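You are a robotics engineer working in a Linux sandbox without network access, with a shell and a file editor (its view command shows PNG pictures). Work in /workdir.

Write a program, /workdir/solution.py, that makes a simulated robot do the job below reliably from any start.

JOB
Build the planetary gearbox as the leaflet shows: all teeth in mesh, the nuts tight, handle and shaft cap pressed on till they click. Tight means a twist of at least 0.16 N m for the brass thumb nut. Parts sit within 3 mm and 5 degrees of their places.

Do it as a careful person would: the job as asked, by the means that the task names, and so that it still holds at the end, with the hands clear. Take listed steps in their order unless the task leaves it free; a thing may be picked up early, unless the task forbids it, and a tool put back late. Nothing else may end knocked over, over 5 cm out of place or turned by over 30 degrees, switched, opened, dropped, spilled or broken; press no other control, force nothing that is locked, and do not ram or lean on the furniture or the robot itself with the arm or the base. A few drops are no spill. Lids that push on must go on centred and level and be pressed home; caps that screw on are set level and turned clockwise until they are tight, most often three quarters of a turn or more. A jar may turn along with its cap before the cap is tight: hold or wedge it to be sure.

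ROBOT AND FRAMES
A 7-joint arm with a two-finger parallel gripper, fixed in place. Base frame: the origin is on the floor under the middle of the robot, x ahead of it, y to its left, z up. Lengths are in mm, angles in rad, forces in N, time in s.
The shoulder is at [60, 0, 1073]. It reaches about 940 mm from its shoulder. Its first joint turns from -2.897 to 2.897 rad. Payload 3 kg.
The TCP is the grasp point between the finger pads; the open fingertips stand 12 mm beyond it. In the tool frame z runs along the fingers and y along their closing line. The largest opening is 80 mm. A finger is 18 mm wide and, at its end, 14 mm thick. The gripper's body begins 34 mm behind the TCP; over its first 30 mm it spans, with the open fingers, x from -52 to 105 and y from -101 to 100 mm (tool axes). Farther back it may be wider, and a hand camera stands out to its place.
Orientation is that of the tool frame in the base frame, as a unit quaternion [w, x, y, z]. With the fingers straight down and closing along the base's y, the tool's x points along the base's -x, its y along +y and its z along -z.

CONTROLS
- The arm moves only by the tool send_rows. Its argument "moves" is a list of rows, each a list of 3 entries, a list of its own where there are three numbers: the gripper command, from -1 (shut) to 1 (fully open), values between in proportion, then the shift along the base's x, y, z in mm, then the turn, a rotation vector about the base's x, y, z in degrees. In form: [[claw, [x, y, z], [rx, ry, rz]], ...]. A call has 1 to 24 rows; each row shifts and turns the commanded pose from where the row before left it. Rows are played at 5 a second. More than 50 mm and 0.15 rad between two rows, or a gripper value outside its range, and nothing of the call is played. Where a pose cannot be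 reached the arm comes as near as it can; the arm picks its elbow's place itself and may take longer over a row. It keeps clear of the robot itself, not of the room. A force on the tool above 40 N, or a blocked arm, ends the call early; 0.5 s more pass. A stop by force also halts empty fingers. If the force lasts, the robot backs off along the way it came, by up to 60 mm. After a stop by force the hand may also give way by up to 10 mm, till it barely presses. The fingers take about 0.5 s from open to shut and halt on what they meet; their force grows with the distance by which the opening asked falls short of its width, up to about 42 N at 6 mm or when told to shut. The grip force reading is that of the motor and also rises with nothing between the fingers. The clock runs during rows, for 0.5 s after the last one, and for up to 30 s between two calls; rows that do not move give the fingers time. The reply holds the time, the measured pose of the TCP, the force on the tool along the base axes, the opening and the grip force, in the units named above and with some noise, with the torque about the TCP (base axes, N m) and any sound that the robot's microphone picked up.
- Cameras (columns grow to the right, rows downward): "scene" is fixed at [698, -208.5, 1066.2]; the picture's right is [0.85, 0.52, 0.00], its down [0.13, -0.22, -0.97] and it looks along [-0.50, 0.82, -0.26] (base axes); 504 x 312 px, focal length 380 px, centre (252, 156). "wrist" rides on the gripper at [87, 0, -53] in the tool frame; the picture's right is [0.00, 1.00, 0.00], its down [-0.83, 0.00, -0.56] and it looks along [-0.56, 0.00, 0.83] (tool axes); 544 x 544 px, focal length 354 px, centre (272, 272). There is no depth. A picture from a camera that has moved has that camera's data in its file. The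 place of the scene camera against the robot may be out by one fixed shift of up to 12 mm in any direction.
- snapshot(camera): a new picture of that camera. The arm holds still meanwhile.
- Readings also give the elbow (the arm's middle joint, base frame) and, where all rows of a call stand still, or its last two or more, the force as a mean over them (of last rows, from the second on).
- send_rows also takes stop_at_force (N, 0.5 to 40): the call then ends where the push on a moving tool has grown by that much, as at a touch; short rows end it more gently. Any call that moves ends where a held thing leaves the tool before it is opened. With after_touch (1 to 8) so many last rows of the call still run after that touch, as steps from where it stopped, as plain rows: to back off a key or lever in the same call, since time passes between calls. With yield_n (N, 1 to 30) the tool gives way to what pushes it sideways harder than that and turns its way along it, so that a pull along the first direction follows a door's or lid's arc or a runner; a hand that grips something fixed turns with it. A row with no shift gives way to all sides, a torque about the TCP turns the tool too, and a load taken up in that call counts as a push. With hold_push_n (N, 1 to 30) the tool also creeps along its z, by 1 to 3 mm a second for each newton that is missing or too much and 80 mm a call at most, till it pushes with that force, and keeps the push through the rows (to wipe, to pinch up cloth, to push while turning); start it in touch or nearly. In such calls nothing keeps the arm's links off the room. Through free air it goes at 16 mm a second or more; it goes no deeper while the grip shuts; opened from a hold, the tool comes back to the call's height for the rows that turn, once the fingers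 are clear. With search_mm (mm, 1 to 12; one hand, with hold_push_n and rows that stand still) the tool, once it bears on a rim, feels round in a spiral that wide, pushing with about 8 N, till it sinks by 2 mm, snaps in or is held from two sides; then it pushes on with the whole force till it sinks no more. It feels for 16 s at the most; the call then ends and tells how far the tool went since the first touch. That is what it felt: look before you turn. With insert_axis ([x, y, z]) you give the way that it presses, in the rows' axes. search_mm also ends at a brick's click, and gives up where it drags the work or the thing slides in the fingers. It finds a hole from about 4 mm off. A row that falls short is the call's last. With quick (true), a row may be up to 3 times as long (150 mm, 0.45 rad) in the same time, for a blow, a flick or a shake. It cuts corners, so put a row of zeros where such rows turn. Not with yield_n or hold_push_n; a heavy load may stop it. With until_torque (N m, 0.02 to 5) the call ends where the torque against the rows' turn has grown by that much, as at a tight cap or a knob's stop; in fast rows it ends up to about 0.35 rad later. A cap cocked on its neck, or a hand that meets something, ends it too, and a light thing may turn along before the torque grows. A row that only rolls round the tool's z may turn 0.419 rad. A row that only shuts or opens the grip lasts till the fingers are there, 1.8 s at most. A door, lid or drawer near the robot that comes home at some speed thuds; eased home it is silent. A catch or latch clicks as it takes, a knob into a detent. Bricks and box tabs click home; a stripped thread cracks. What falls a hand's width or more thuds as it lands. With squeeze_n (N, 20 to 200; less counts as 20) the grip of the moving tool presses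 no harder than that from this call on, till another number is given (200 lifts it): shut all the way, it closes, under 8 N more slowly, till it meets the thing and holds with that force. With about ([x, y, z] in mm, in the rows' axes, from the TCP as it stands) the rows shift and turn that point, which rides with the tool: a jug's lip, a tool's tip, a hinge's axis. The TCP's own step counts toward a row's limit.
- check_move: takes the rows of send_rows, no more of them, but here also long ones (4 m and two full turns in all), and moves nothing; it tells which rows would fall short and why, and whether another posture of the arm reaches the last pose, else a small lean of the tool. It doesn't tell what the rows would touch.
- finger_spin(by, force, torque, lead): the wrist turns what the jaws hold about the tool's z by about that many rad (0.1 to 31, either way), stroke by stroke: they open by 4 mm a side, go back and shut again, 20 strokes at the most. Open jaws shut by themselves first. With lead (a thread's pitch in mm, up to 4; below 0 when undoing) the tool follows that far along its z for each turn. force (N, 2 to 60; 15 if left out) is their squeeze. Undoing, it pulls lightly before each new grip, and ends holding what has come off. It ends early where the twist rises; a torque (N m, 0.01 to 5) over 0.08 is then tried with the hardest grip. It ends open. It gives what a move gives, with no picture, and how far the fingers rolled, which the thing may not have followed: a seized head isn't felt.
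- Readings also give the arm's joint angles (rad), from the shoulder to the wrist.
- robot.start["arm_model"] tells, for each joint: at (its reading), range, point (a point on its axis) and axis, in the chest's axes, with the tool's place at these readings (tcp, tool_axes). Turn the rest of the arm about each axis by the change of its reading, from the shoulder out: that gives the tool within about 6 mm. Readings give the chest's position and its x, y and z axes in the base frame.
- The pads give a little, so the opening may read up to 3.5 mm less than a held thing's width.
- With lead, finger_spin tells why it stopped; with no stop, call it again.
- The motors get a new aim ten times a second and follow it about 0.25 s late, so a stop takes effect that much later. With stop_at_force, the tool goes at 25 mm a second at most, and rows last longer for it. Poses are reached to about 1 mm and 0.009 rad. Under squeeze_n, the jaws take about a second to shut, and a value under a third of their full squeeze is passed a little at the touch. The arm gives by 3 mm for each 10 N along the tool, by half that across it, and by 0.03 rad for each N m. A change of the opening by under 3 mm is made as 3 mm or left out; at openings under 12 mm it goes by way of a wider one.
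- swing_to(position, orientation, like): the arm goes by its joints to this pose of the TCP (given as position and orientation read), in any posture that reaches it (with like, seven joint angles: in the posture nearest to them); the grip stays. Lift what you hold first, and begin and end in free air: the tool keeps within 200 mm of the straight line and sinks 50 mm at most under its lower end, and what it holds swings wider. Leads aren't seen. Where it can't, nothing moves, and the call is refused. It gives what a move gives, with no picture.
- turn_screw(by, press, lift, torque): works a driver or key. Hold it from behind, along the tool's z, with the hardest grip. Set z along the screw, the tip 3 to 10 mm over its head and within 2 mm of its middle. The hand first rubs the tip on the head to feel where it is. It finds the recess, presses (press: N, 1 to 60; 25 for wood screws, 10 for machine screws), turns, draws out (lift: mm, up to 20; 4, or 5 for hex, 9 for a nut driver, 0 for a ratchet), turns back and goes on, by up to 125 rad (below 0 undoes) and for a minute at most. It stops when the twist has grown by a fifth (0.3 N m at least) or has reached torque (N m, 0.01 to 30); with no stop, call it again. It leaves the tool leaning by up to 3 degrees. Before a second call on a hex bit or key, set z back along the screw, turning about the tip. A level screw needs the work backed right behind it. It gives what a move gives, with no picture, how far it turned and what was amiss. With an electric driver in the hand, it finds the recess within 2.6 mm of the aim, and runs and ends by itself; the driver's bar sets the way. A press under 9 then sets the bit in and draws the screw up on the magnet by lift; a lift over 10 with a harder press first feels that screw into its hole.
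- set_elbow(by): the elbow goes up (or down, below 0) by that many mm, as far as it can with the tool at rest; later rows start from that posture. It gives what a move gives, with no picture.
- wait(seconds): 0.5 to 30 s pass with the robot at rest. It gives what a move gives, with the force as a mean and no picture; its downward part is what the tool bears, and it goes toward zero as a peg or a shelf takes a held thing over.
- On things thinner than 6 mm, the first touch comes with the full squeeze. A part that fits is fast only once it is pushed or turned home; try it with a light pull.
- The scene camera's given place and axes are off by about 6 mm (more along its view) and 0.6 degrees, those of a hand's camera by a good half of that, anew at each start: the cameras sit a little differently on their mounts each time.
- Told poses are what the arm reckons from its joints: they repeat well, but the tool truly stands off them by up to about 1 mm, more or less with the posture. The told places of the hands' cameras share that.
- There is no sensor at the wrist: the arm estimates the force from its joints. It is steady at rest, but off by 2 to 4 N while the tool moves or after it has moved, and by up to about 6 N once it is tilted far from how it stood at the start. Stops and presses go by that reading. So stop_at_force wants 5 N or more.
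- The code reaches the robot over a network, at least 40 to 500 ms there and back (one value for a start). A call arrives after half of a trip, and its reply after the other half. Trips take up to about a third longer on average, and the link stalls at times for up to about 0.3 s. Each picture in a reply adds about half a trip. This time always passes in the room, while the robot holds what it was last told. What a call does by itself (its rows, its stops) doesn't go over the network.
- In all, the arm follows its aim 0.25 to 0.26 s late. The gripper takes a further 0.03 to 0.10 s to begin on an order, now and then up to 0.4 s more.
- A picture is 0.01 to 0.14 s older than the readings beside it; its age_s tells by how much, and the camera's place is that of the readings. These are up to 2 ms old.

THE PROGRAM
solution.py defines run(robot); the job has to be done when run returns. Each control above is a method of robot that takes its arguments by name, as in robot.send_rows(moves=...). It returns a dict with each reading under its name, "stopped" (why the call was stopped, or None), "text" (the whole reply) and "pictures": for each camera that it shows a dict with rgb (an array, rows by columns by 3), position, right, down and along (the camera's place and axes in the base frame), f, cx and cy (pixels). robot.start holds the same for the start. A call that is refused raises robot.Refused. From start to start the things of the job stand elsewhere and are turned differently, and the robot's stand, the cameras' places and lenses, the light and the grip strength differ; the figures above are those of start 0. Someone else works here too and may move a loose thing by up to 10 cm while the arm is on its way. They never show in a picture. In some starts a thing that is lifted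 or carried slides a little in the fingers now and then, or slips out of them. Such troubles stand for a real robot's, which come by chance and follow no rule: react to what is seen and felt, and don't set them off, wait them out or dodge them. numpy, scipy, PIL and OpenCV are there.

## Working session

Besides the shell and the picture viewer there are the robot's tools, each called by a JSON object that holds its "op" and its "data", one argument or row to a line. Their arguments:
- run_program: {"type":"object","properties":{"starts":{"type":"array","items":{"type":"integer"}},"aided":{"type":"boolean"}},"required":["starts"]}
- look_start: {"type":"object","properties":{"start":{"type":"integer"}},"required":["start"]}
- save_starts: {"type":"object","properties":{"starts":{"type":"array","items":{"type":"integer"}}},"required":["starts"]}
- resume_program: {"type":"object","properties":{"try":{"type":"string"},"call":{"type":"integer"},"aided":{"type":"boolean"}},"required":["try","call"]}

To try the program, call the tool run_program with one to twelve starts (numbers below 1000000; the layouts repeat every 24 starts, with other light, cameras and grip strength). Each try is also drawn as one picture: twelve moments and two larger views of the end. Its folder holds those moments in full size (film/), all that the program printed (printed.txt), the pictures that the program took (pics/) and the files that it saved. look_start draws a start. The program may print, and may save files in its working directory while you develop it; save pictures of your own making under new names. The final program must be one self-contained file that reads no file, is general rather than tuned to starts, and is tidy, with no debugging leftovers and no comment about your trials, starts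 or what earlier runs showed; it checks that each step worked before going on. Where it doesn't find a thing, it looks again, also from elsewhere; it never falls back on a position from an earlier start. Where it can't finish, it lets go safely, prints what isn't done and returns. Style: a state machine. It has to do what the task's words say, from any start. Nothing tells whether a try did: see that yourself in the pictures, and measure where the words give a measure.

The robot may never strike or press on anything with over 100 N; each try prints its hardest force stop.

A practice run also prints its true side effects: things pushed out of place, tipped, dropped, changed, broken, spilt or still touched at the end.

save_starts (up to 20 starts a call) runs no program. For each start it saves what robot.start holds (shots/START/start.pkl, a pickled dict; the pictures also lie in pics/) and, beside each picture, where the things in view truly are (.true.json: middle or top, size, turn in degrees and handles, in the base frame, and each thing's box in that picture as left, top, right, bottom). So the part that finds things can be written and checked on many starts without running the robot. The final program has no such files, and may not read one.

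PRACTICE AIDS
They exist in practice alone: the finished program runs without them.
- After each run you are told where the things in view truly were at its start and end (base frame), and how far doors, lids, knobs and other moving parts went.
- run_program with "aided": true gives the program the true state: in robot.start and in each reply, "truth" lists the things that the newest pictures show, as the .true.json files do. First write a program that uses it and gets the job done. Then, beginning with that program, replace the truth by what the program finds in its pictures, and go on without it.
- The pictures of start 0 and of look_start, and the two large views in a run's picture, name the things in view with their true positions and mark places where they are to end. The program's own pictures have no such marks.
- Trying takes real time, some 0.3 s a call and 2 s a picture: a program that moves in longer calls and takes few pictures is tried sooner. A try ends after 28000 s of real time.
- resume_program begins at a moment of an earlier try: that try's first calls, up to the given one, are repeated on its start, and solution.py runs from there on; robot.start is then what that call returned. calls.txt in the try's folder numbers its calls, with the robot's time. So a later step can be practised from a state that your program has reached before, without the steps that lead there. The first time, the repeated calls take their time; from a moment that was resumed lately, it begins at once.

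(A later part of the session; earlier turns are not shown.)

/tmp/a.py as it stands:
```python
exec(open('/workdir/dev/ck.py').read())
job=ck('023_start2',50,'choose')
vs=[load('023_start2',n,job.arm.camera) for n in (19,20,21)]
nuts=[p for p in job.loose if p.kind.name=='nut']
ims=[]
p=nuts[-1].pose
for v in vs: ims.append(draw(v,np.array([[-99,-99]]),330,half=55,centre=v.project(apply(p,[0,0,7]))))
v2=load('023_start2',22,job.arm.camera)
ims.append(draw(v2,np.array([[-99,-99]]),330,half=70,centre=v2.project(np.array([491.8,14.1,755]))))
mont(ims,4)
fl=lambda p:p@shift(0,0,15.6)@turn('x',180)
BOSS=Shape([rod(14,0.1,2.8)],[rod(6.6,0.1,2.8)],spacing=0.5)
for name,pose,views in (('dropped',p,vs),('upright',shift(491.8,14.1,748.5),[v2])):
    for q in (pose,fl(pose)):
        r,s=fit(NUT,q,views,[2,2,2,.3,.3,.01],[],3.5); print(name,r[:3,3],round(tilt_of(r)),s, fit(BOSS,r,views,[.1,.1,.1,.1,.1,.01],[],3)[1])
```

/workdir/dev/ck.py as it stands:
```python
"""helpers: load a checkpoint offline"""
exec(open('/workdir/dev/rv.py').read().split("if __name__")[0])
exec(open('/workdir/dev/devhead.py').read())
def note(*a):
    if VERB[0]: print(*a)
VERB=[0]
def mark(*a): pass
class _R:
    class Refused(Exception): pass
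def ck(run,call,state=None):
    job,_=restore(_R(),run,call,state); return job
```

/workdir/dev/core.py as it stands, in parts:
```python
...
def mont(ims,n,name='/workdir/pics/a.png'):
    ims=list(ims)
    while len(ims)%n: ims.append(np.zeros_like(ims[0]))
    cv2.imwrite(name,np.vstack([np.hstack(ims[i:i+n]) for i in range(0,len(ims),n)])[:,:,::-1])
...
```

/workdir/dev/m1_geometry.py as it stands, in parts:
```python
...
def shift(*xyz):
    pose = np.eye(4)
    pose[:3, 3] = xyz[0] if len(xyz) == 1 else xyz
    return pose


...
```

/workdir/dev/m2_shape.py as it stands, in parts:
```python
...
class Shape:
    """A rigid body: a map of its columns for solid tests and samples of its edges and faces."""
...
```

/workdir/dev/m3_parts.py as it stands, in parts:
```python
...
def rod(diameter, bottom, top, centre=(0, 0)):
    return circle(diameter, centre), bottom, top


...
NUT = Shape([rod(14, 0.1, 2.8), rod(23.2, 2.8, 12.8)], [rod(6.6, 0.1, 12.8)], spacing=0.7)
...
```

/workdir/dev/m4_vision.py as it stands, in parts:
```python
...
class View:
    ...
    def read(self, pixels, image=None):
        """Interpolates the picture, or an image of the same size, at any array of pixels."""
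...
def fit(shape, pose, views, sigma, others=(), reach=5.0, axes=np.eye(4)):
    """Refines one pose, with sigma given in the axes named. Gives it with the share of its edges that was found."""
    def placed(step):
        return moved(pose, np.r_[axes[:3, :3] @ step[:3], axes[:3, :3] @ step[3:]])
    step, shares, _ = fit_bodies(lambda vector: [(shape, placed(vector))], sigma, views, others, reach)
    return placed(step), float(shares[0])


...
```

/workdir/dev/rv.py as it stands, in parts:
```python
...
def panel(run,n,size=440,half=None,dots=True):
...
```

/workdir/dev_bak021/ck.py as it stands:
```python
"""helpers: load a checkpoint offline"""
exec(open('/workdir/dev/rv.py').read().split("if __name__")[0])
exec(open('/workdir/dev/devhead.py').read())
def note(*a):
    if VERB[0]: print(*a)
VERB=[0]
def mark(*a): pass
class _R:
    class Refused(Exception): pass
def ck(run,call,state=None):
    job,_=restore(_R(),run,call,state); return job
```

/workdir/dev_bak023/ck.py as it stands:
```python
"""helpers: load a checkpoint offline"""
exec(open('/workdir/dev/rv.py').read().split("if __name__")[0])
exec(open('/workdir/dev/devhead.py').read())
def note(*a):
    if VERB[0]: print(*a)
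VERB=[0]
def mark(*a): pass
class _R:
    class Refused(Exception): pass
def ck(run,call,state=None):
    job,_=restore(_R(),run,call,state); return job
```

View /workdir/pics/a.png

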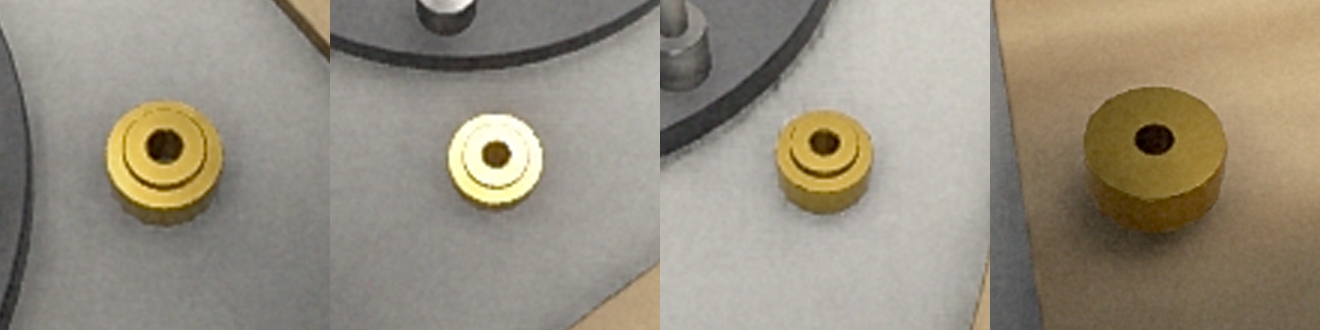

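```bash
cd /workdir; cat >> /tmp/a.py <<'E'
print()
q=fit(NUT,fl(p),vs,[2,2,2,.3,.3,.01],[],3.5)[0]
for d in (14,15,15.5,16,16.5):
  for h in (2.2,2.7,3.2):
    N=Shape([rod(d,2.8-h,2.8),rod(23.2,2.8,12.8)],[rod(6.6,2.8-h,12.8)],spacing=.7)
    B=Shape([rod(d,2.8-h,2.8)],[rod(6.6,2.8-h,2.8)],spacing=.5)
    r,s=fit(N,q,vs,[2,2,2,.3,.3,.01],[],3.5)
    print(d,h,r[:3,3],round(s,2),round(fit(B,r,vs,[.1,.1,.1,.1,.1,.01],[],3)[1],2), 'as upright',round(fit(N,p,vs,[2,2,2,.3,.3,.01],[],3.5)[1],2),'true upright',round(fit(N,shift(491.8,14.1,748.5),[v2],[2,2,2,.3,.3,.01],[],3.5)[1],2),round(fit(N,fl(shift(491.8,14.1,748.5)),[v2],[2,2,2,.3,.3,.01],[],3.5)[1],2))
E
python /tmp/a.py
```

```text
dropped [599.29 145.8  738.2 ] 0 0.7883894907075069 0.29368198636062326
dropped [599.32 145.79 753.71] 180 0.71361754172744 0.5039313714043447
upright [491.87  14.29 748.61] 0 0.7534918353506341 0.11086766727965677
upright [491.87  14.31 764.23] 180 0.5000367305746818 0.1712249038267506

14 2.2 [599.31 145.8  753.72] 0.72 0.52 as upright 0.79 true upright 0.75 0.5
14 2.7 [599.32 145.78 753.71] 0.71 0.5 as upright 0.79 true upright 0.75 0.5
14 3.2 [599.31 145.76 753.76] 0.71 0.49 as upright 0.79 true upright 0.75 0.5
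15 2.2 [599.3  145.81 753.84] 0.77 0.58 as upright 0.79 true upright 0.75 0.5
15 2.7 [599.3  145.81 753.73] 0.76 0.58 as upright 0.79 true upright 0.75 0.49
15 3.2 [599.29 145.8  753.65] 0.75 0.59 as upright 0.79 true upright 0.75 0.49
15.5 2.2 [599.34 145.82 753.87] 0.76 0.56 as upright 0.79 true upright 0.75 0.5
15.5 2.7 [599.34 145.82 753.75] 0.76 0.57 as upright 0.79 true upright 0.75 0.49
15.5 3.2 [599.33 145.81 753.66] 0.75 0.58 as upright 0.79 true upright 0.75 0.49
16 2.2 [599.44 145.83 753.78] 0.73 0.56 as upright 0.79 true upright 0.75 0.49
16 2.7 [599.44 145.83 753.73] 0.74 0.56 as upright 0.79 true upright 0.75 0.48
16 3.2 [599.44 145.83 753.64] 0.74 0.57 as upright 0.79 true upright 0.75 0.49
16.5 2.2 [599.51 145.84 753.67] 0.7 0.56 as upright 0.79 true upright 0.75 0.48
16.5 2.7 [599.49 145.83 753.74] 0.72 0.57 as upright 0.79 true upright 0.75 0.48
16.5 3.2 [599.44 145.81 753.8 ] 0.73 0.58 as upright 0.79 true upright 0.75 0.51
```

```bash
cd /workdir; for r in 023_start2 023_start6 023_start7; do echo $r; grep "TWIST" runs/$r/log.txt | awk '{ if ($2=="by") printf "%s:%s ", $3,$4; else printf "%s:%s ", $2,$3; if ($2=="open" && n++%2) print "" }'; done; python dev/lg.py 023_start7 | head; grep -n "===== spin" -A48 runs/023_start7/log.txt | grep -v miss | cut -c1-200 | head -40
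```

```text
023_start2
open:-0.027 shut:-0.063 1:0.037 1:0.07 2:0.063 2:-0.003 4:0.24 5:0.347 10:-0.05 15:-0.143 20:-0.177 30:-0.123 open:-0.12 
open:-0.12 shut:-0.103 1:0.053 1:0.1 2:0.113 2:0.18 4:0.127 5:0.123 10:-0.17 15:0.13 20:0.083 30:0.07 open:-0.003 
023_start6
open:-0.11 shut:-0.09 1:0.23 1:0.247 2:0.297 2:0.313 4:0.26 5:0.11 10:-0.137 15:0.093 20:0.257 30:0.203 open:0.07 
open:-0.16 shut:-0.057 1:0.237 1:0.147 2:0.183 2:0.043 4:0.043 5:0.25 10:0.207 15:0.067 20:0.157 30:0.037 open:-0.06 
open:0.11 shut:0.11 1:0.373 1:0.107 2:0.237 2:0.177 4:0.067 5:0.123 10:0.17 15:-0.047 20:0.007 30:0.29 open:0.1 
023_start7
open:0.097 shut:0.013 1:0.177 1:0.14 2:0.26 2:0.293 4:0.37 5:0.233 10:0.07 15:0.213 20:-0.053 30:-0.077 open:-0.03 
open:0.027 shut:0.033 1:0.233 1:0.263 2:0.223 2:0.273 4:0.103 5:0.157 10:0.06 15:0.36 20:0.043 30:0.027 open:-0.083 
open:0.03 shut:-0.063 1:0.087 1:0.09 2:0.05 2:0.073 4:0.26 5:0.403 10:0.19 15:0.19 20:0.1 30:0.033 open:0.027 

   0 t0 None: surve
  34 t55 collar: appro take carry align align lower spin tight retre check
 137 t313 nut: appro take carry align align lower spin tight retre check
 241 t532 nut: appro take carry align align lower spin tight retre check
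 350 t985 False: withd repor
149:===== spin nut 105.0 call 51
150-send_rows {} t108.9 p[465.4, 651.6, 823.2] F[3.0, -1.1, 3.0] T[0.16, 0.14, 0.03] gap23.1 q7 1.62 
152-send_rows {} t113.2 p[465.1, 653.0, 822.0] F[1.0, -0.3, -1.0] T[0.15, 0.15, -0.08] gap34.0 q7 -3.27 
154-send_rows {} t117.5 p[464.9, 652.6, 821.3] F[2.2, 0.0, -1.0] T[0.06, 0.09, -0.04] gap22.8 q7 1.62 
156-send_rows {} t121.5 p[465.6, 652.6, 821.4] F[-0.1, 0.4, 1.1] T[0.07, -0.03, -0.01] gap34.0 q7 -3.27 
158-send_rows {} t125.6 p[464.4, 652.9, 820.7] F[-0.1, 2.4, -1.7] T[-0.04, 0.14, 0.01] gap22.8 q7 1.63 
160-send_rows {} t129.8 p[464.4, 652.6, 820.2] F[0.5, 0.6, -0.7] T[0.1, 0.18, 0.13] gap33.7 q7 -3.26 
162-send_rows {} t134.4 p[464.8, 652.4, 819.6] F[1.4, -1.1, -0.8] T[0.13, 0.09, -0.04] gap22.8 q7 1.62 
164-send_rows {} t138.5 p[464.3, 652.7, 819.5] F[1.9, -0.2, 0.5] T[0.08, 0.16, -0.03] gap34.0 q7 -3.27 
166-send_rows {} t142.8 p[464.7, 652.9, 818.7] F[1.0, -0.5, -0.4] T[0.11, 0.08, 0.02] gap22.8 q7 1.61 
168-send_rows {} t146.9 p[464.6, 652.9, 819.5] F[-0.8, 0.0, -0.5] T[0.04, -0.08, 0.07] gap34.0 q7 -3.27 
170-send_rows {} t151.2 p[464.8, 652.4, 818.4] F[1.7, 0.3, 0.3] T[0.09, 0.19, -0.04] gap22.8 q7 1.61 
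172-send_rows {} t155.3 p[464.3, 652.6, 818.5] F[1.7, -0.4, -1.4] T[0.12, 0.23, -0.01] gap33.7 q7 -3.27 
174-send_rows {} t159.7 p[464.9, 652.6, 817.4] F[2.8, -1.0, -0.3] T[0.26, 0.4, -0.08] gap22.8 q7 1.61 
176-send_rows {} t163.6 p[464.7, 652.9, 817.6] F[0.1, -1.1, -1.8] T[0.22, 0.1, 0.02] gap33.7 q7 -3.27 
178-send_rows {} t166.9 p[465.1, 652.8, 817.1] F[0.6, -0.9, -1.1] T[0.08, -0.01, 0.21] gap23.4 q7 -0.24 
180-send_rows {} t168.9 p[464.6, 652.7, 816.6] F[1.6, -0.3, -1.2] T[0.11, 0.37, 0.01] gap34.3 q7 -1.21 
182-===== tighten nut 168.9 call 68
183-REAL 1798680875.317788
184-finger_spin {'by': 25, 'force': 15, 'torque': 0.25, 'lead': 1.0} t226.8 p[464.3, 652.5, 817.1] F[1.8, -0.2, -0.1] T[0.2, 0.17, 0.04] gap36.6 q7 1.26 mean force: [1.62, -0.09, -0.01] | fingers roll
185-REAL 1798680923.2399576
186-send_rows {} t229.7 p[464.1, 652.9, 817.1] F[0.6, -1.7, 0.7] T[0.32, 0.11, 0.13] gap36.6 q7 -0.28 
188-TWIST open 0.097 [0.1, 0.09, 0.1] q7 -0.284 gap 36.6 0.1
189-send_rows {} t235.1 p[464.5, 652.9, 817.1] F[1.8, -0.9, 0.9] T[0.28, 0.07, 0.08] gap22.4 q7 -0.28 mean force: [1.38, -1.11, 0.8]
191-TWIST shut 0.013 [0.04, 0.02, -0.02] q7 -0.278 gap 22.4 36.4
192-send_rows {} t241.6 p[464.5, 652.9, 817.1] F[1.1, -1.9, 1.0] T[0.32, 0.07, 0.17] gap22.4 q7 -0.27 
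194-TWIST by 1 0.177 [0.17, 0.18, 0.18] q7 -0.267 gap 22.4 37.1
195-send_rows {} t248.0 p[464.5, 652.8, 817.1] F[0.6, -1.5, 1.2] T[0.34, 0.06, 0.21] gap22.4 q7 -0.25 
197-TWIST by 1 0.14 [0.16, 0.13, 0.13] q7 -0.251 gap 22.4 37.4
--
282:===== spin nut 345.0 call 155
283-send_rows {} t348.6 p[345.5, 606.0, 823.0] F[-3.0, -1.7, -0.5] T[0.07, 0.11, 0.03] gap22.8 q7 1.74 
285-send_rows {} t353.1 p[346.4, 606.1, 823.1] F[1.6, -2.1, -1.1] T[0.29, 0.23, -0.06] gap33.7 q7 -2.99 
287-send_rows {} t357.4 p[345.1, 606.4, 822.1] F[-2.4, -4.0, 0.5] T[0.32, 0.2, -0.06] gap22.8 q7 1.75 
289-send_rows {} t361.6 p[346.2, 606.5, 822.1] F[0.5, -0.9, 0.1] T[0.28, 0.12, -0.06] gap34.0 q7 -2.99 
291-send_rows {} t365.9 p[345.0, 606.3, 821.1] F[-0.6, -3.1, -2.5] T[0.22, 0.2, 0.04] gap22.8 q7 1.75 
293-send_rows {} t370.4 p[345.8, 606.9, 821.5] F[1.3, -0.5, 0.3] T[0.11, 0.21, 0.06] gap34.0 q7 -2.98 
295-send_rows {} t374.4 p[345.2, 606.3, 820.0] F[-0.1, -1.0, 0.2] T[0.17, 0.43, 0.02] gap22.8 q7 1.75 
297-send_rows {} t378.6 p[345.5, 606.1, 820.3] F[0.8, 1.3, -0.3] T[0.01, 0.13, -0.06] gap33.7 q7 -2.98 
299-send_rows {} t382.9 p[345.4, 606.2, 819.5] F[-0.7, -2.5, 0.1] T[0.18, 0.33, 0.12] gap22.8 q7 1.75 
```

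```bash
cd /workdir; for r in 023_start2 023_start6 023_start7; do echo $r; grep "TWIST" runs/$r/log.txt | awk '{ if ($2=="by") printf "%s:%s/%s ", $3,$4,$(NF-1); else printf "%s:%s/%s ", $2,$3,$(NF-1); if ($2=="open" && n++%2) print "" }'; done; grep "TRUTH" runs/023_start7/log.txt | cut -c1-150 | head -32
```

```text
023_start2
open:-0.027/36.8 shut:-0.063/23.0 1:0.037/23.0 1:0.07/23.0 2:0.063/22.7 2:-0.003/22.7 4:0.24/22.7 5:0.347/22.7 10:-0.05/23.0 15:-0.143/22.7 20:-0.177/23.0 30:-0.123/23.0 open:-0.12/33.9 
open:-0.12/35.5 shut:-0.103/22.4 1:0.053/22.4 1:0.1/22.4 2:0.113/22.4 2:0.18/22.4 4:0.127/22.7 5:0.123/23.0 10:-0.17/22.4 15:0.13/22.7 20:0.083/22.4 30:0.07/22.4 open:-0.003/34.6 
023_start6
open:-0.11/35.8 shut:-0.09/22.5 1:0.23/22.5 1:0.247/22.7 2:0.297/22.7 2:0.313/22.7 4:0.26/22.9 5:0.11/23.0 10:-0.137/22.7 15:0.093/22.9 20:0.257/22.7 30:0.203/22.7 open:0.07/33.5 
open:-0.16/36.5 shut:-0.057/23.0 1:0.237/23.0 1:0.147/22.9 2:0.183/22.9 2:0.043/22.7 4:0.043/22.5 5:0.25/22.7 10:0.207/23.0 15:0.067/22.7 20:0.157/23.0 30:0.037/23.0 open:-0.06/34.0 
open:0.11/35.8 shut:0.11/22.9 1:0.373/22.9 1:0.107/22.9 2:0.237/22.9 2:0.177/22.9 4:0.067/22.9 5:0.123/22.5 10:0.17/22.7 15:-0.047/22.9 20:0.007/22.9 30:0.29/22.9 open:0.1/33.8 
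023_start7
open:0.097/36.6 shut:0.013/22.4 1:0.177/22.4 1:0.14/22.4 2:0.26/22.4 2:0.293/22.4 4:0.37/22.4 5:0.233/22.8 10:0.07/22.8 15:0.213/22.4 20:-0.053/22.8 30:-0.077/22.8 open:-0.03/33.7 
open:0.027/36.6 shut:0.033/22.4 1:0.233/22.4 1:0.263/22.4 2:0.223/22.4 2:0.273/22.4 4:0.103/22.8 5:0.157/23.1 10:0.06/22.4 15:0.36/22.8 20:0.043/22.4 30:0.027/22.4 open:-0.083/33.7 
open:0.03/36.3 shut:-0.063/22.8 1:0.087/22.8 1:0.09/22.8 2:0.05/22.4 2:0.073/22.4 4:0.26/22.4 5:0.403/22.8 10:0.19/23.1 15:0.19/22.4 20:0.1/22.8 30:0.033/22.8 open:0.027/33.7 
TRUTH before spin {'name': 'brass thumb nut', 'centre': [345.0, 606.0, 808.0], 'size': [24.0, 24.0, 13.0], 'yaw': -51.0, 'tilt': 0, 'foot_top_z': [802
TRUTH before spin {'name': 'brass thumb nut', 'centre': [445.0, 526.0, 814.0], 'size': [24.0, 24.0, 13.0], 'yaw': 52.0, 'tilt': 0, 'foot_top_z': [808.
TRUTH before spin {'name': 'brass thumb nut', 'centre': [464.0, 653.0, 808.0], 'size': [24.0, 24.0, 13.0], 'yaw': -31.0, 'tilt': 0, 'foot_top_z': [802
TRUTH after spin {'name': 'brass thumb nut', 'centre': [345.0, 606.0, 808.0], 'size': [24.0, 24.0, 13.0], 'yaw': -51.0, 'tilt': 0, 'foot_top_z': [802.
TRUTH after spin {'name': 'brass thumb nut', 'centre': [445.0, 526.0, 808.0], 'size': [24.0, 24.0, 13.0], 'yaw': 53.0, 'tilt': 0, 'foot_top_z': [802.0
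TRUTH after spin {'name': 'brass thumb nut', 'centre': [464.0, 653.0, 808.0], 'size': [24.0, 24.0, 13.0], 'yaw': -32.0, 'tilt': 0, 'foot_top_z': [802.
TRUTH after finger_spin {'name': 'brass thumb nut', 'centre': [345.0, 606.0, 808.0], 'size': [24.0, 24.0, 13.0], 'yaw': -50.0, 'tilt': 0, 'foot_top_z'
TRUTH after finger_spin {'name': 'brass thumb nut', 'centre': [446.0, 526.0, 808.0], 'size': [24.0, 24.0, 13.0], 'yaw': 52.0, 'tilt': 0, 'foot_top_z':
TRUTH after finger_spin {'name': 'brass thumb nut', 'centre': [464.0, 653.0, 808.0], 'size': [24.0, 24.0, 13.0], 'yaw': -31.0, 'tilt': 0, 'foot_top_z'
TRUTH after finger_spin {'name': 'brass thumb nut', 'centre': [346.0, 605.0, 808.0], 'size': [24.0, 24.0, 13.0], 'yaw': -51.0, 'tilt': 0, 'foot_top_z'
TRUTH after finger_spin {'name': 'brass thumb nut', 'centre': [446.0, 525.0, 808.0], 'size': [24.0, 24.0, 13.0], 'yaw': 52.0, 'tilt': 0, 'foot_top_z':
TRUTH after finger_spin {'name': 'brass thumb nut', 'centre': [465.0, 652.0, 808.0], 'size': [24.0, 24.0, 13.0], 'yaw': -31.0, 'tilt': 0, 'foot_top_z'
TRUTH after finger_spin {'name': 'brass thumb nut', 'centre': [346.0, 604.0, 808.0], 'size': [24.0, 24.0, 13.0], 'yaw': -51.0, 'tilt': 0, 'foot_top_z'
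TRUTH after finger_spin {'name': 'brass thumb nut', 'centre': [445.0, 524.0, 808.0], 'size': [24.0, 24.0, 13.0], 'yaw': 52.0, 'tilt': 0, 'foot_top_z':
TRUTH after finger_spin {'name': 'brass thumb nut', 'centre': [465.0, 651.0, 808.0], 'size': [24.0, 24.0, 13.0], 'yaw': -32.0, 'tilt': 0, 'foot_top_z'
TRUTH after finger_spin {'name': 'brass thumb nut', 'centre': [346.0, 604.0, 808.0], 'size': [24.0, 24.0, 13.0], 'yaw': -51.0, 'tilt': 0, 'foot_top_z'
TRUTH after finger_spin {'name': 'brass thumb nut', 'centre': [445.0, 524.0, 808.0], 'size': [24.0, 24.0, 13.0], 'yaw': 52.0, 'tilt': 0, 'foot_top_z':
TRUTH after finger_spin {'name': 'brass thumb nut', 'centre': [465.0, 651.0, 808.0], 'size': [24.0, 24.0, 13.0], 'yaw': -32.0, 'tilt': 0, 'foot_top_z'
TRUTH shut {'name': 'brass thumb nut', 'centre': [346.0, 604.0, 808.0], 'size': [24.0, 24.0, 13.0], 'yaw': -51.0, 'tilt': 0, 'foot_top_z': [802.0, 815
TRUTH shut {'name': 'brass thumb nut', 'centre': [445.0, 524.0, 808.0], 'size': [24.0, 24.0, 13.0], 'yaw': 52.0, 'tilt': 0, 'foot_top_z': [802.0, 815.
TRUTH shut {'name': 'brass thumb nut', 'centre': [465.0, 651.0, 808.0], 'size': [24.0, 24.0, 13.0], 'yaw': -32.0, 'tilt': 0, 'foot_top_z': [802.0, 815
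TRUTH by 1 {'name': 'brass thumb nut', 'centre': [346.0, 604.0, 808.0], 'size': [24.0, 24.0, 13.0], 'yaw': -51.0, 'tilt': 0, 'foot_top_z': [802.0, 815
TRUTH by 1 {'name': 'brass thumb nut', 'centre': [445.0, 524.0, 808.0], 'size': [24.0, 24.0, 13.0], 'yaw': 52.0, 'tilt': 0, 'foot_top_z': [802.0, 815.
TRUTH by 1 {'name': 'brass thumb nut', 'centre': [465.0, 651.0, 808.0], 'size': [24.0, 24.0, 13.0], 'yaw': -32.0, 'tilt': 0, 'foot_top_z': [802.0, 815
TRUTH by 1 {'name': 'brass thumb nut', 'centre': [346.0, 604.0, 808.0], 'size': [24.0, 24.0, 13.0], 'yaw': -51.0, 'tilt': 0, 'foot_top_z': [802.0, 815
TRUTH by 1 {'name': 'brass thumb nut', 'centre': [445.0, 524.0, 808.0], 'size': [24.0, 24.0, 13.0], 'yaw': 52.0, 'tilt': 0, 'foot_top_z': [802.0, 815.
TRUTH by 1 {'name': 'brass thumb nut', 'centre': [465.0, 651.0, 808.0], 'size': [24.0, 24.0, 13.0], 'yaw': -32.0, 'tilt': 0, 'foot_top_z': [802.0, 815
TRUTH by 2 {'name': 'brass thumb nut', 'centre': [346.0, 604.0, 808.0], 'size': [24.0, 24.0, 13.0], 'yaw': -51.0, 'tilt': 0, 'foot_top_z': [802.0, 815
TRUTH by 2 {'name': 'brass thumb nut', 'centre': [445.0, 524.0, 808.0], 'size': [24.0, 24.0, 13.0], 'yaw': 52.0, 'tilt': 0, 'foot_top_z': [802.0, 815.
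TRUTH by 2 {'name': 'brass thumb nut', 'centre': [465.0, 651.0, 808.0], 'size': [24.0, 24.0, 13.0], 'yaw': -32.0, 'tilt': 0, 'foot_top_z': [802.0, 815
TRUTH by 2 {'name': 'brass thumb nut', 'centre': [346.0, 604.0, 808.0], 'size': [24.0, 24.0, 13.0], 'yaw': -51.0, 'tilt': 0, 'foot_top_z': [802.0, 815
TRUTH by 2 {'name': 'brass thumb nut', 'centre': [445.0, 524.0, 808.0], 'size': [24.0, 24.0, 13.0], 'yaw': 52.0, 'tilt': 0, 'foot_top_z': [802.0, 815.
```

```bash
cd /workdir; grep -l "search_mm" runs/02[1-3]*/log.txt; grep -h -B9 -A2 "search_mm" runs/022_start*/log.txt | grep -v "miss" | cut -c1-260 | grep -i "====\|search_mm\|AIMED\|stop" | cut -c1-60,150-330 | head -60; for r in 0 1 2 4 6 7; do python dev/lg.py 022_start$r; done
```

```text
runs/021_start5/log.txt
runs/022_start0/log.txt
runs/022_start2/log.txt
runs/022_start6/log.txt
runs/022_start7/log.txt
AIMED [ 0.3  -0.07 77.84 -0.28  0.12 -0.31]
===== lower collar 88.1 call 47
send_rows {'stop_at_force': 8} t90.3 p[339.8, 583.6, 837.4]  tool changed by as much as was asked; the commanded pose now lies on the row's line, as far along as the tool 
send_rows {'hold_push_n': 8, 'search_mm': 3, 'insert_axis': gap20.7 q7 0.21 mean force: [0.37, -1.49, 6.06] | the tool went since the first touch: [0.0, -1.0, 0.0] | stopp
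===== release collar 100.8 call 50
AIMED [-0.13  0.09 70.19 -0.26  0.09  0.04]
===== lower carrier 123.1 call 66
send_rows {'stop_at_force': 8} t125.2 p[317.6, 562.7, 838.6]e tool changed by as much as was asked; the commanded pose now lies on the row's line, as far along as the tool
send_rows {'hold_push_n': 8, 'search_mm': 3, 'insert_axis': ] gap14.6 q7 0.55 mean force: [0.02, -1.46, 1.54] | the tool went since the first touch: [0.0, -0.6, 0.1] | sto
send_rows {'hold_push_n': 4, 'yield_n': 2, 'insert_axis': [-gap14.6 q7 0.55 mean force: [-0.37, -1.59, 3.28] | stops so far: 1, the hardest at 53 N
===== release carrier 131.8 call 69
===== start bearing 316.2 call 180
AIMED [ 0.46 -0.14 19.21  0.29  0.11 -0.09]
send_rows {'stop_at_force': 8} t318.6 p[680.1, 272.7, 798.1]
send_rows {'hold_push_n': 12, 'search_mm': 3, 'insert_axis':, 788.9] F[1.5, 0.2, -0.6] T[0.08, 0.02, -0.13] gap20.5 q7 0.02 mean force: [1.5, 0.96, 7.49] | the tool went s
AIMED [ 0.08 -0.41 78.93 -0.31 -0.17 -0.09]
===== lower collar 83.3 call 46
send_rows {'stop_at_force': 8} t85.5 p[365.7, 481.0, 838.3] e tool changed by as much as was asked; the commanded pose now lies on the row's line, as far along as the tool
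send_rows {'hold_push_n': 8, 'search_mm': 3, 'insert_axis': ap20.2 q7 0.09 mean force: [-2.46, -0.23, 8.04] | the tool went since the first touch: [0.4, -0.7, 0.0] | stopp
===== release collar 97.9 call 49
===== start bearing 376.9 call 219
AIMED [ 0.64 -0.09 19.51  0.22 -0.16  0.21]
send_rows {'stop_at_force': 8} t379.2 p[400.1, 470.3, 793.4]
send_rows {'hold_push_n': 12, 'search_mm': 3, 'insert_axis':785.8] F[-0.5, -0.1, 1.5] T[0.02, -0.29, -0.33] gap20.5 q7 0.32 mean force: [-0.4, 0.56, 8.54] | the tool went 
AIMED [ 0.31 -0.57 67.15  0.05 -0.13  0.1 ]
===== lower carrier 132.7 call 68
send_rows {'stop_at_force': 8} t134.7 p[399.7, 571.7, 838.2]e tool changed by as much as was asked; the commanded pose now lies on the row's line, as far along as the tool
send_rows {'hold_push_n': 8, 'search_mm': 3, 'insert_axis': ap14.9 q7 -0.00 mean force: [0.77, -0.13, 2.0] | the tool went since the first touch: [-0.5, -0.6, -57.9] | sto
send_rows {'hold_push_n': 4, 'yield_n': 2, 'insert_axis': [-p14.9 q7 0.00 mean force: [0.09, -2.08, 3.35] | stops so far: 2, the hardest at 40 N | stopped in row 4: the fo
===== release carrier 141.6 call 71
===== start bearing 349.6 call 180
send_rows {} t350.7 p[454.7, 589.9, 796.3] F[-0.4, -1.1, -0.
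AIMED [-0.06  0.09 18.99  0.42  0.11 -0.17]
send_rows {'stop_at_force': 8} t352.0 p[454.6, 589.9, 793.6] N
send_rows {} t354.1 p[460.8, 589.8, 787.0] F[-2.8, 0.9, 0.7]
send_rows {'hold_push_n': 12, 'search_mm': 3, 'insert_axis': 785.4] F[0.6, 2.5, -0.1] T[0.08, 0.06, -0.03] gap20.8 q7 0.15 mean force: [-0.34, 0.83, 7.2] | the tool went s
send_rows {'hold_push_n': 4, 'yield_n': 2, 'insert_axis': [-3.9] F[1.5, 1.8, 2.9] T[0.05, 0.02, -0.01] gap20.8 q7 0.15 mean force: [1.73, 1.75, 2.73] | stops so far: 2, th
send_rows {'hold_push_n': 9, 'yield_n': 2, 'insert_axis': [-3.2] F[2.5, 0.5, 8.2] T[0.03, 0.02, 0.05] gap20.8 q7 0.15 mean force: [2.33, 0.29, 7.27] | stops so far: 2, the

   0 t0 None: surve
  34 t47 collar: appro take carry align lower relea retre check
  54 t105 carrier: appro take carry align lower relea retre check
  73 t136 bearing: appro take carry align align start press retre check
 112 t201 bearing: steer <the carrier does not s>
 122 t214 bearing: appro take carry align align start press retre check searc <it cannot be found>
 171 t294 bearing: withd repor

   0 t0 None: surve
  34 t57 collar: appro take carry align lower relea retre check
  53 t109 carrier: appro take carry !DROP searc <it cannot be found> (reach) (reach) (reach) withd repor

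   0 t0 None: surve
  34 t50 collar: appro take carry align lower relea retre check
  52 t99 carrier: appro take carry align lower relea retre check
  72 t132 bearing: appro take carry align align start press retre check
 111 t198 bearing: steer <the carrier does not s>
 121 t212 bearing: appro take carry align align start press retre check
 161 t280 bearing: appro take carry align align start press retre check
 202 t360 ring: appro take carry align lower relea retre check
 219 t393 planet: appro take carry align align lower relea retre check
 240 t426 planet: appro take carry align align lower relea retre check
 260 t462 planet: appro take carry !DROP searc <it cannot be found>
 275 t486 planet: appro take carry align align lower relea retre check
 295 t519 sun: appro take carry align lower relea retre check
 314 t550 sleeve: appro take carry align lower relea retre check
 332 t584 sleeve: appro take carry align align lower relea retre check
 355 t617 sleeve: appro take carry align lower relea retre check
 375 t650 bridge: appro take carry align lower back_ <it does not go onto it> align lower relea retre check
 400 t687 nut: appro take carry align align lower spin tight retre check
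 448 t904 nut: sight
 452 t912 crank: appro take carry align lower relea retre check
 469 t941 cap: tell_
 471 t946 cap: appro take carry align align start press retre check <it does not go home>
 507 t1006 cap: press retre check
 520 t1029 handle: tell_
 525 t1043 handle: appro take carry set_d <it cannot be held in a>
 538 t1070 handle: appro take carry align align start press retre check searc <it cannot be found>
 582 t1156 handle: withd repor

   0 t0 None: surve
  34 t43 collar: appro take carry align lower relea retre check
  54 t94 carrier: appro take carry align lower relea retre check
  71 t121 bearing: appro take carry align align start press retre check
 108 t181 bearing: steer <the carrier does not s>
 118 t192 bearing: appro take carry align align start press retre check searc <it cannot be found>
 192 t301 bearing: appro take carry align align <its seat keeps moving> align start press retre check <it does not go home>
 234 t379 bearing: press retre check <it does not go home>
 248 t401 bearing: press retre check <it does not go home>
 262 t424 bearing: press retre check <it does not go home>
 276 t447 bearing: press retre check <it does not go home>
 290 t469 bearing: press retre check <it does not go home>
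 304 t491 bearing: press retre check <it does not go home>
 318 t514 bearing: press retre check <it does not go home>
 332 t536 bearing: press retre check <it does not go home>
 346 t559 bearing: press retre check <it does not go home>
 360 t582 bearing: press retre check <it does not go home>
 374 t604 bearing: press retre check <it does not go home> withd repor

   0 t0 None: surve
  34 t48 collar: appro take carry align lower relea retre check
  53 t102 carrier: appro take carry align lower relea retre check
  71 t131 bearing: appro take carry !DROP searc <it cannot be found>
  87 t163 bearing: appro take carry align align start press retre check <it does not go home>
 127 t229 bearing: press retre check <it does not go home>
 139 t247 bearing: press retre check
 151 t265 bearing: steer <the carrier does not s>
 159 t274 bearing: appro take carry align align start press retre check
 200 t344 bearing: appro take carry align align start press retre check
 243 t420 ring: steer <the carrier does not s>
 251 t429 ring: appro take carry align lower relea retre check
 268 t460 planet: appro take carry !DROP searc <it cannot be found>
 283 t483 planet: appro take carry align align lower relea retre check
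 303 t519 planet: appro take carry align align lower back_ <it does not go onto it> align <its seat keeps moving> align lower relea retre check
 351 t592 planet: appro take carry align align lower relea retre check
 373 t638 sun: appro take carry align lower relea retre check
 393 t667 sleeve: appro take carry align lower relea retre check
 411 t697 sleeve: appro take carry align lower relea retre check
 430 t727 sleeve: appro take carry align align lower relea retre check
 451 t759 bridge: appro take carry align lower relea retre check
 468 t784 nut: appro take carry align align lower spin tight retre check
 517 t922 nut: sight
 521 t928 crank: appro take carry !DROP searc <it cannot be found>
 536 t951 crank: appro take carry align lower relea retre check
 554 t977 cap: tell_
 556 t982 cap: appro take carry align align start press retre check <it does not go home>
 592 t1040 cap: press retre check <it does not go home>
 605 t1062 cap: press retre check
 618 t1084 handle: tell_
 620 t1089 handle: appro take carry align align start press retre check <it does not go home>
 656 t1149 handle: press retre check
 669 t1172 False: inspe withd repor

   0 t0 None: surve
  34 t55 collar: appro take carry align lower relea retre check
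  54 t109 carrier: appro take carry align lower relea retre check
  75 t147 bearing: appro take carry align align start press retre check
 113 t223 bearing: steer <the carrier does not s>
 123 t238 bearing: appro take carry align align start press retre check
 161 t311 bearing: appro take carry align align start press retre check
 205 t402 ring: appro take carry align lower relea retre check
 222 t438 planet: appro take carry align align lower relea retre check
 242 t472 planet: appro take carry align align lower relea retre check
 265 t512 planet: appro searc <it cannot be found>
 273 t528 planet: appro take carry align align <the gearbox cannot be > carry align align <the gearbox cannot be > carry align align <the gearbox cannot be > carry align align <the gearbox cannot be > carry align align <the gearbox cannot be > carry align align <the gearbox cannot be > carry align align <the gearbox cannot be > carry align align <the gearbox cannot be > carry align align <the gearbox cannot be > carry align align <the gearbox cannot be > carry align align <the gearbox cannot be > carry align align <the gearbox cannot be > carry align <the gearbox cannot be > carry align align <the gearbox cannot be > withd repor
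```

```bash
cd /workdir; python dev/lg.py 022_start6 105 152 | cut -c1-200; python dev/lg.py 022_start6 312 345 | cut -c1-200
```

```text
===== start bearing 196.9 call 106
{'hold_push_n': 9, } t202.1 p[353.6, 519.2, 786.4] F[-1.8, 0.1, 9.9] gap20.5 q7 0.33 
{'hold_push_n': 13, } t204.0 p[353.7, 519.2, 786.3] F[-2.3, 1.3, 12.6] gap20.5 q7 0.33 
{'hold_push_n': 17, } t205.9 p[353.9, 518.9, 784.7] F[-1.1, 2.1, 15.9] gap20.5 q7 0.33 
{'hold_push_n': 4, } t208.2 p[353.3, 518.5, 785.7] F[-0.4, 0.7, 3.5] gap20.5 q7 0.32 
VIEW 34
BOX True [ 0.27 -0.17 0.16 0.03 -0.01 -0.1 1.41 -1.67 -0.99] [0.71 0.01 0.77] angle 61.2 tip [ 4.98 10.41 0. ]
HELD [-0.26 -0.05 0.07 -0.12 0.78 0. ] 0.78
STARTED [ 0.17 13.07 1.81]
===== press bearing 211.0 call 115
VIEW 35
BOX True [-0.12 0.06 0.1 0.01 -0.01 -0.1 0.22 -0.64 -0.04] [0.73 0. 0.76] angle 61.4 tip [2.09 5.69 0. ]
ON SEAT [-0.74 1.37 13.29 -1.61 0.51 -0. ] 0.77
{'hold_push_n': 23, } t221.8 p[354.1, 518.6, 778.1] F[-5.2, 4.2, 21.7] gap11.5 q7 0.27 
PRESSED -0.49 False
{'hold_push_n': 4, } t224.1 p[354.1, 517.5, 779.2] F[-3.8, 1.1, 2.9] gap11.5 q7 0.26 
===== retreat bearing 225.8 call 124
===== check bearing 228.9 call 126
VIEW 36
BOX True [-0.35 -0.13 -0.03 0.01 0. 0.04 1.98 -1.31 -4.32] [0.79 0. 0.56] angle 63.4 tip [2.16 2.06 0. ]
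ON SEAT [-0.42 -0.13 1.9 1.37 0.05 0. ] 0.69
SETBACK it does not go home
===== choose bearing 228.9 call 127
REAL 1798678025.65 36.88
===== press bearing 228.9 call 127
VIEW 37
BOX True [ 0.14 0.43 0.06 0.01 0. 0.04 0.47 -2.34 -1.99] [0.75 0. 0.76] angle 63.8 tip [-0.18 0.07 0. ]
ON SEAT [ 0.06 0.08 0.28 -0.59 -0.15 0. ] 0.63
{'hold_push_n': 23, } t240.0 p[352.7, 518.1, 778.0] F[-3.9, 4.1, 21.4] gap12.1 q7 0.26 
PRESSED -0.56 False
{'hold_push_n': 4, } t242.3 p[352.3, 517.7, 778.4] F[-1.2, 2.1, 4.1] gap12.1 q7 0.25 
===== retreat bearing 244.0 call 136
===== check bearing 247.1 call 138
VIEW 38
BOX True [ 0.05 -0.4 0.09 0.01 0. -0.04 0.89 -1.69 -2.82] [0.81 0. 0.55] angle 64.7 tip [1.51 3.7 0. ]
ON SEAT [-0.32 -0.05 1.85 2.78 -0.13 0. ] 0.70
SETBACK it does not go home
===== choose bearing 247.1 call 139
REAL 1798678050.97 37.22
===== press bearing 247.1 call 139
VIEW 39
BOX True [-0.12 0.06 0. 0. -0.01 0.03 0.51 -1.6 -2.94] [0.69 0. 0.74] angle 65.2 tip [-0.09 0.75 0. ]
ON SEAT [-0.2 -0.1 0.55 -0.43 0.54 0. ] 0.64
{'hold_push_n': 23, } t258.2 p[351.3, 517.8, 777.7] F[-4.4, 4.9, 23.1] gap12.1 q7 0.25 
PRESSED -0.81 False
{'hold_push_n': 4, } t260.5 p[350.8, 516.8, 778.5] F[-2.7, 0.5, 4.1] gap12.2 q7 0.24 
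===== retreat bearing 262.4 call 148
===== check bearing 265.4 call 150
VIEW 40
BOX True [-0.02 0.09 -0.03 0.01 0. -0. 2.31 -2.09 -4.82] [0.8 0. 0.58] angle 67.5 tip [0.95 1.77 0. ]
ON SEAT [-0.22 -0.35 0.73 1.78 -0.54 0. ] 0.69
===== choose bearing 265.4 call 151
REAL 1798678074.35 37.57
===== steer bearing 265.4 call 151
SETBACK the carrier does not stay where it is put
VIEW 41
BOX True [-0.19 -0.47 0.01 0. 0.01 0.07 0.44 -1.05 -1.29] [0.74 0.11 0.79 0. ] angle 68.0 tip [-0.1 0.48 0. ]
VIEW 42
BOX True [ 0.08 0.42 -0.06 0. 0. 0.01 -0.07 -0.06 -0.17] [0.75 0.04 0.85 0.49] angle 67.9 tip [-0.16 0.31 0. ]
===== align planet 539.3 call 312
VIEW 75
BOX True [-0.14 0.29 -0.3 0. 0.01 0.09 -0.13 0.35 0.72 0.24] [0.7 0. 0.67 0. 0.68 0.74 0.54 0.49] angle 57.2 tip [-0.68 -0.42 0. ]
HELD [ 0.02 -0.08 0.02 -0.11 1.11 -0.39] 0.50
SLID 0.7 [ 0.03 -0.08 0.02 -0.11 1.16 -0.4 ] 0.50
SLID 8.4 [-0. -0.08 0.05 -0.1 1.2 -0.39] 0.50
OFFSET [ 0.15 -0.53 69.57 -0.39 0.75 0.05] drop 0.0
===== align planet 543.9 call 315
VIEW 76
BOX True [ 0.01 0.22 -0.13 -0.01 0. 0.11 -0.18 0.39 0.09 4.1 ] [0.65 0. 0.64 0. 0.51 0.68 0.5 0.7 ] angle 57.0 tip [-0.29 -0.32 0. ]
HELD [-0.52 -0.17 0.06 0.04 -0.53 0.47] 0.44
SLID 0.7 [-0.63 -0.16 0.1 -0.01 -0.78 0.36] 0.44
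SLID 8.4 [-0.64 -0.2 0.38 0.4 1.08 0.48] 0.44
OFFSET [-0.51 -0.28 24.3 2.11 -1.14 -1.3 ] drop 0.0
AIMED [-0.21 -0.08 24.3 -0.23 -0.08 0.04]
===== lower planet 546.1 call 317
{'stop_at_force': 12} t550.1 p[338.4, 455.7, 803.7] F[-2.5, -1.0, 5.3] gap17.8 q7 0.07 stopped in row 4: the force on the tool changed by as much as was asked; the commanded pose now lies on the row's
{'stop_at_force': 12} t551.7 p[338.2, 455.6, 803.9] F[-2.0, 1.3, 2.6] gap17.8 q7 0.07 stopped in row 4: the force on the tool changed by as much as was asked; the commanded pose now lies on the row's 
{'stop_at_force': 12} t555.0 p[338.8, 455.9, 803.4] F[-1.1, -0.3, 2.2] gap17.8 q7 0.01 stopped in row 4: the force on the tool changed by as much as was asked; the commanded pose now lies on the row's
{'stop_at_force': 12} t558.4 p[338.4, 454.9, 804.4] F[-2.5, -0.2, 1.0] gap17.8 q7 0.13 stopped in row 3: the force on the tool changed by as much as was asked; the commanded pose now lies on the row's
{'stop_at_force': 12} t561.9 p[337.9, 454.9, 805.6] F[-0.6, -0.3, 2.1] gap17.8 q7 -0.04 stopped in row 3: the force on the tool changed by as much as was asked; the commanded pose now lies on the row'
{'stop_at_force': 12} t565.5 p[338.1, 455.3, 805.0] F[-2.0, -3.2, 2.7] gap17.8 q7 0.20 stopped in row 4: the force on the tool changed by as much as was asked; the commanded pose now lies on the row's
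{'stop_at_force': 12} t569.4 p[338.9, 455.7, 805.6] F[-2.5, -0.5, 1.3] gap17.8 q7 -0.11 stopped in row 4: the force on the tool changed by as much as was asked; the commanded pose now lies on the row'
{'stop_at_force': 12} t573.6 p[338.6, 455.0, 805.1] F[-2.3, -1.7, 0.5] gap17.8 q7 0.24 stopped in row 4: the force on the tool changed by as much as was asked; the commanded pose now lies on the row's
===== back_off planet 573.6 call 338
SETBACK it does not go onto its seat
===== align planet 574.9 call 339
VIEW 77
BOX True [ 0.04 -0.21 -0.25 0. -0. -0.08 0.83 -0.26 -0.02 4.86] [0.65 0. 0.66 0. 0.46 0.58 0.32 0.58] angle 57.9 tip [-0.55 -0.34 0. ]
HELD [ 2.03 0.31 -0.06 -0.95 7.7 2.15] 0.40
SLID 0.7 [ 3.63 0.17 1.15 0.2 15.62 2.06] 0.34
SLID 8.4 [ 3.42 0.19 1.28 0.33 15.53 1.93] 0.33
OFFSET [ 0.6 1.69 26.14 -5.24 6.59 18.08] drop 0.33
SETBACK its seat keeps moving
===== align planet 581.4 call 343
VIEW 78
BOX True [ 0.02 -0.18 -0.18 -0. -0.01 0.09 0.06 0.02 -0.09 -6.86] [0.51 0. 0.44 0. 0.62 0.13 0.38 0.55] angle 57.9 tip [-0.53 -0.43 0. ]
HELD [ 2.08 0.43 -0.11 -1.18 7.45 1.84] 0.37
SLID 0.7 [ 3.84 0.28 1.07 0.2 15.78 1.71] 0.33
SLID 8.4 [ 3.52 0.29 1.26 0.53 15.8 1.4 ] 0.33
OFFSET [-0.28 -0.02 24.29 0.34 -0.33 0.59] drop 0.25
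AIMED [-0.08 -0.02 23.89 0.24 0.49 -0. ]
```

```bash
cd /workdir; grep -n "planet" runs/022_start6/log.txt | grep "=====" | head -20 >/dev/null; python dev/lg.py 022_start6 283 312 | grep -i "VIEW\|RESIGHT\|DOWN\|HELD\|ON SEAT\|BOX" | cut -c1-170; cat > /tmp/a.py <<'E'
exec(open('/workdir/dev/ck.py').read())
mont([panel('022_start6',n,660,h,d) for n,h,d in ((74,130,True),(74,130,False),(72,100,True),(72,100,False))],2)
E
python /tmp/a.py
```

```text
VIEW 68
RESIGHT [ 0.55 0.45 0.47 -0.07 0.02 -0.04] 0.61 [0.44]
VIEW 69
DOWN [ 0.4 0.78 0.05 0.15 0.38 -0.23] 0.54 [-11.9 714.71 740.65]
VIEW 70
BOX True [-0.16 -0. 0.19 0. 0.01 0.08 -0. 0.22 -0.06] [0.66 0. 0.55 0.62 0.69 0.67 0.45] angle 57.2 tip [ 0.06 -0.19 0. ]
HELD [ 0.27 -0.14 0.42 0.06 1.05 0.89] 0.49
VIEW 71
BOX True [ 0.23 0.18 0.24 -0. -0. 0.04 -0.13 -0.46 -0.06] [0.52 0. 0.63 0.47 0.6 0.6 0.34] angle 57.1 tip [-0.4 -0.26 0. ]
HELD [ 0.39 -0.19 0.39 0.11 1.2 1.13] 0.45
VIEW 72
BOX True [-0.45 -0.32 -0.09 0.01 0.01 -0.2 0.3 -0.64 -0.88] [0.68 0. 0.51 0. 0.66 0.64 0.36] angle 57.4 tip [-1.03 -1.14 0. ]
ON SEAT [ 0.32 -0.18 -0.37 0.24 -0.49 0.03] 0.49
VIEW 73
RESIGHT [-0.95 0.29 0.27 0.24 -0.17 0.02] 0.55 [0.38]
VIEW 74
DOWN [-0.91 0.25 0.45 0.23 -0.06 0.03] 0.49 [ -0.79 584.54 749.03]
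```

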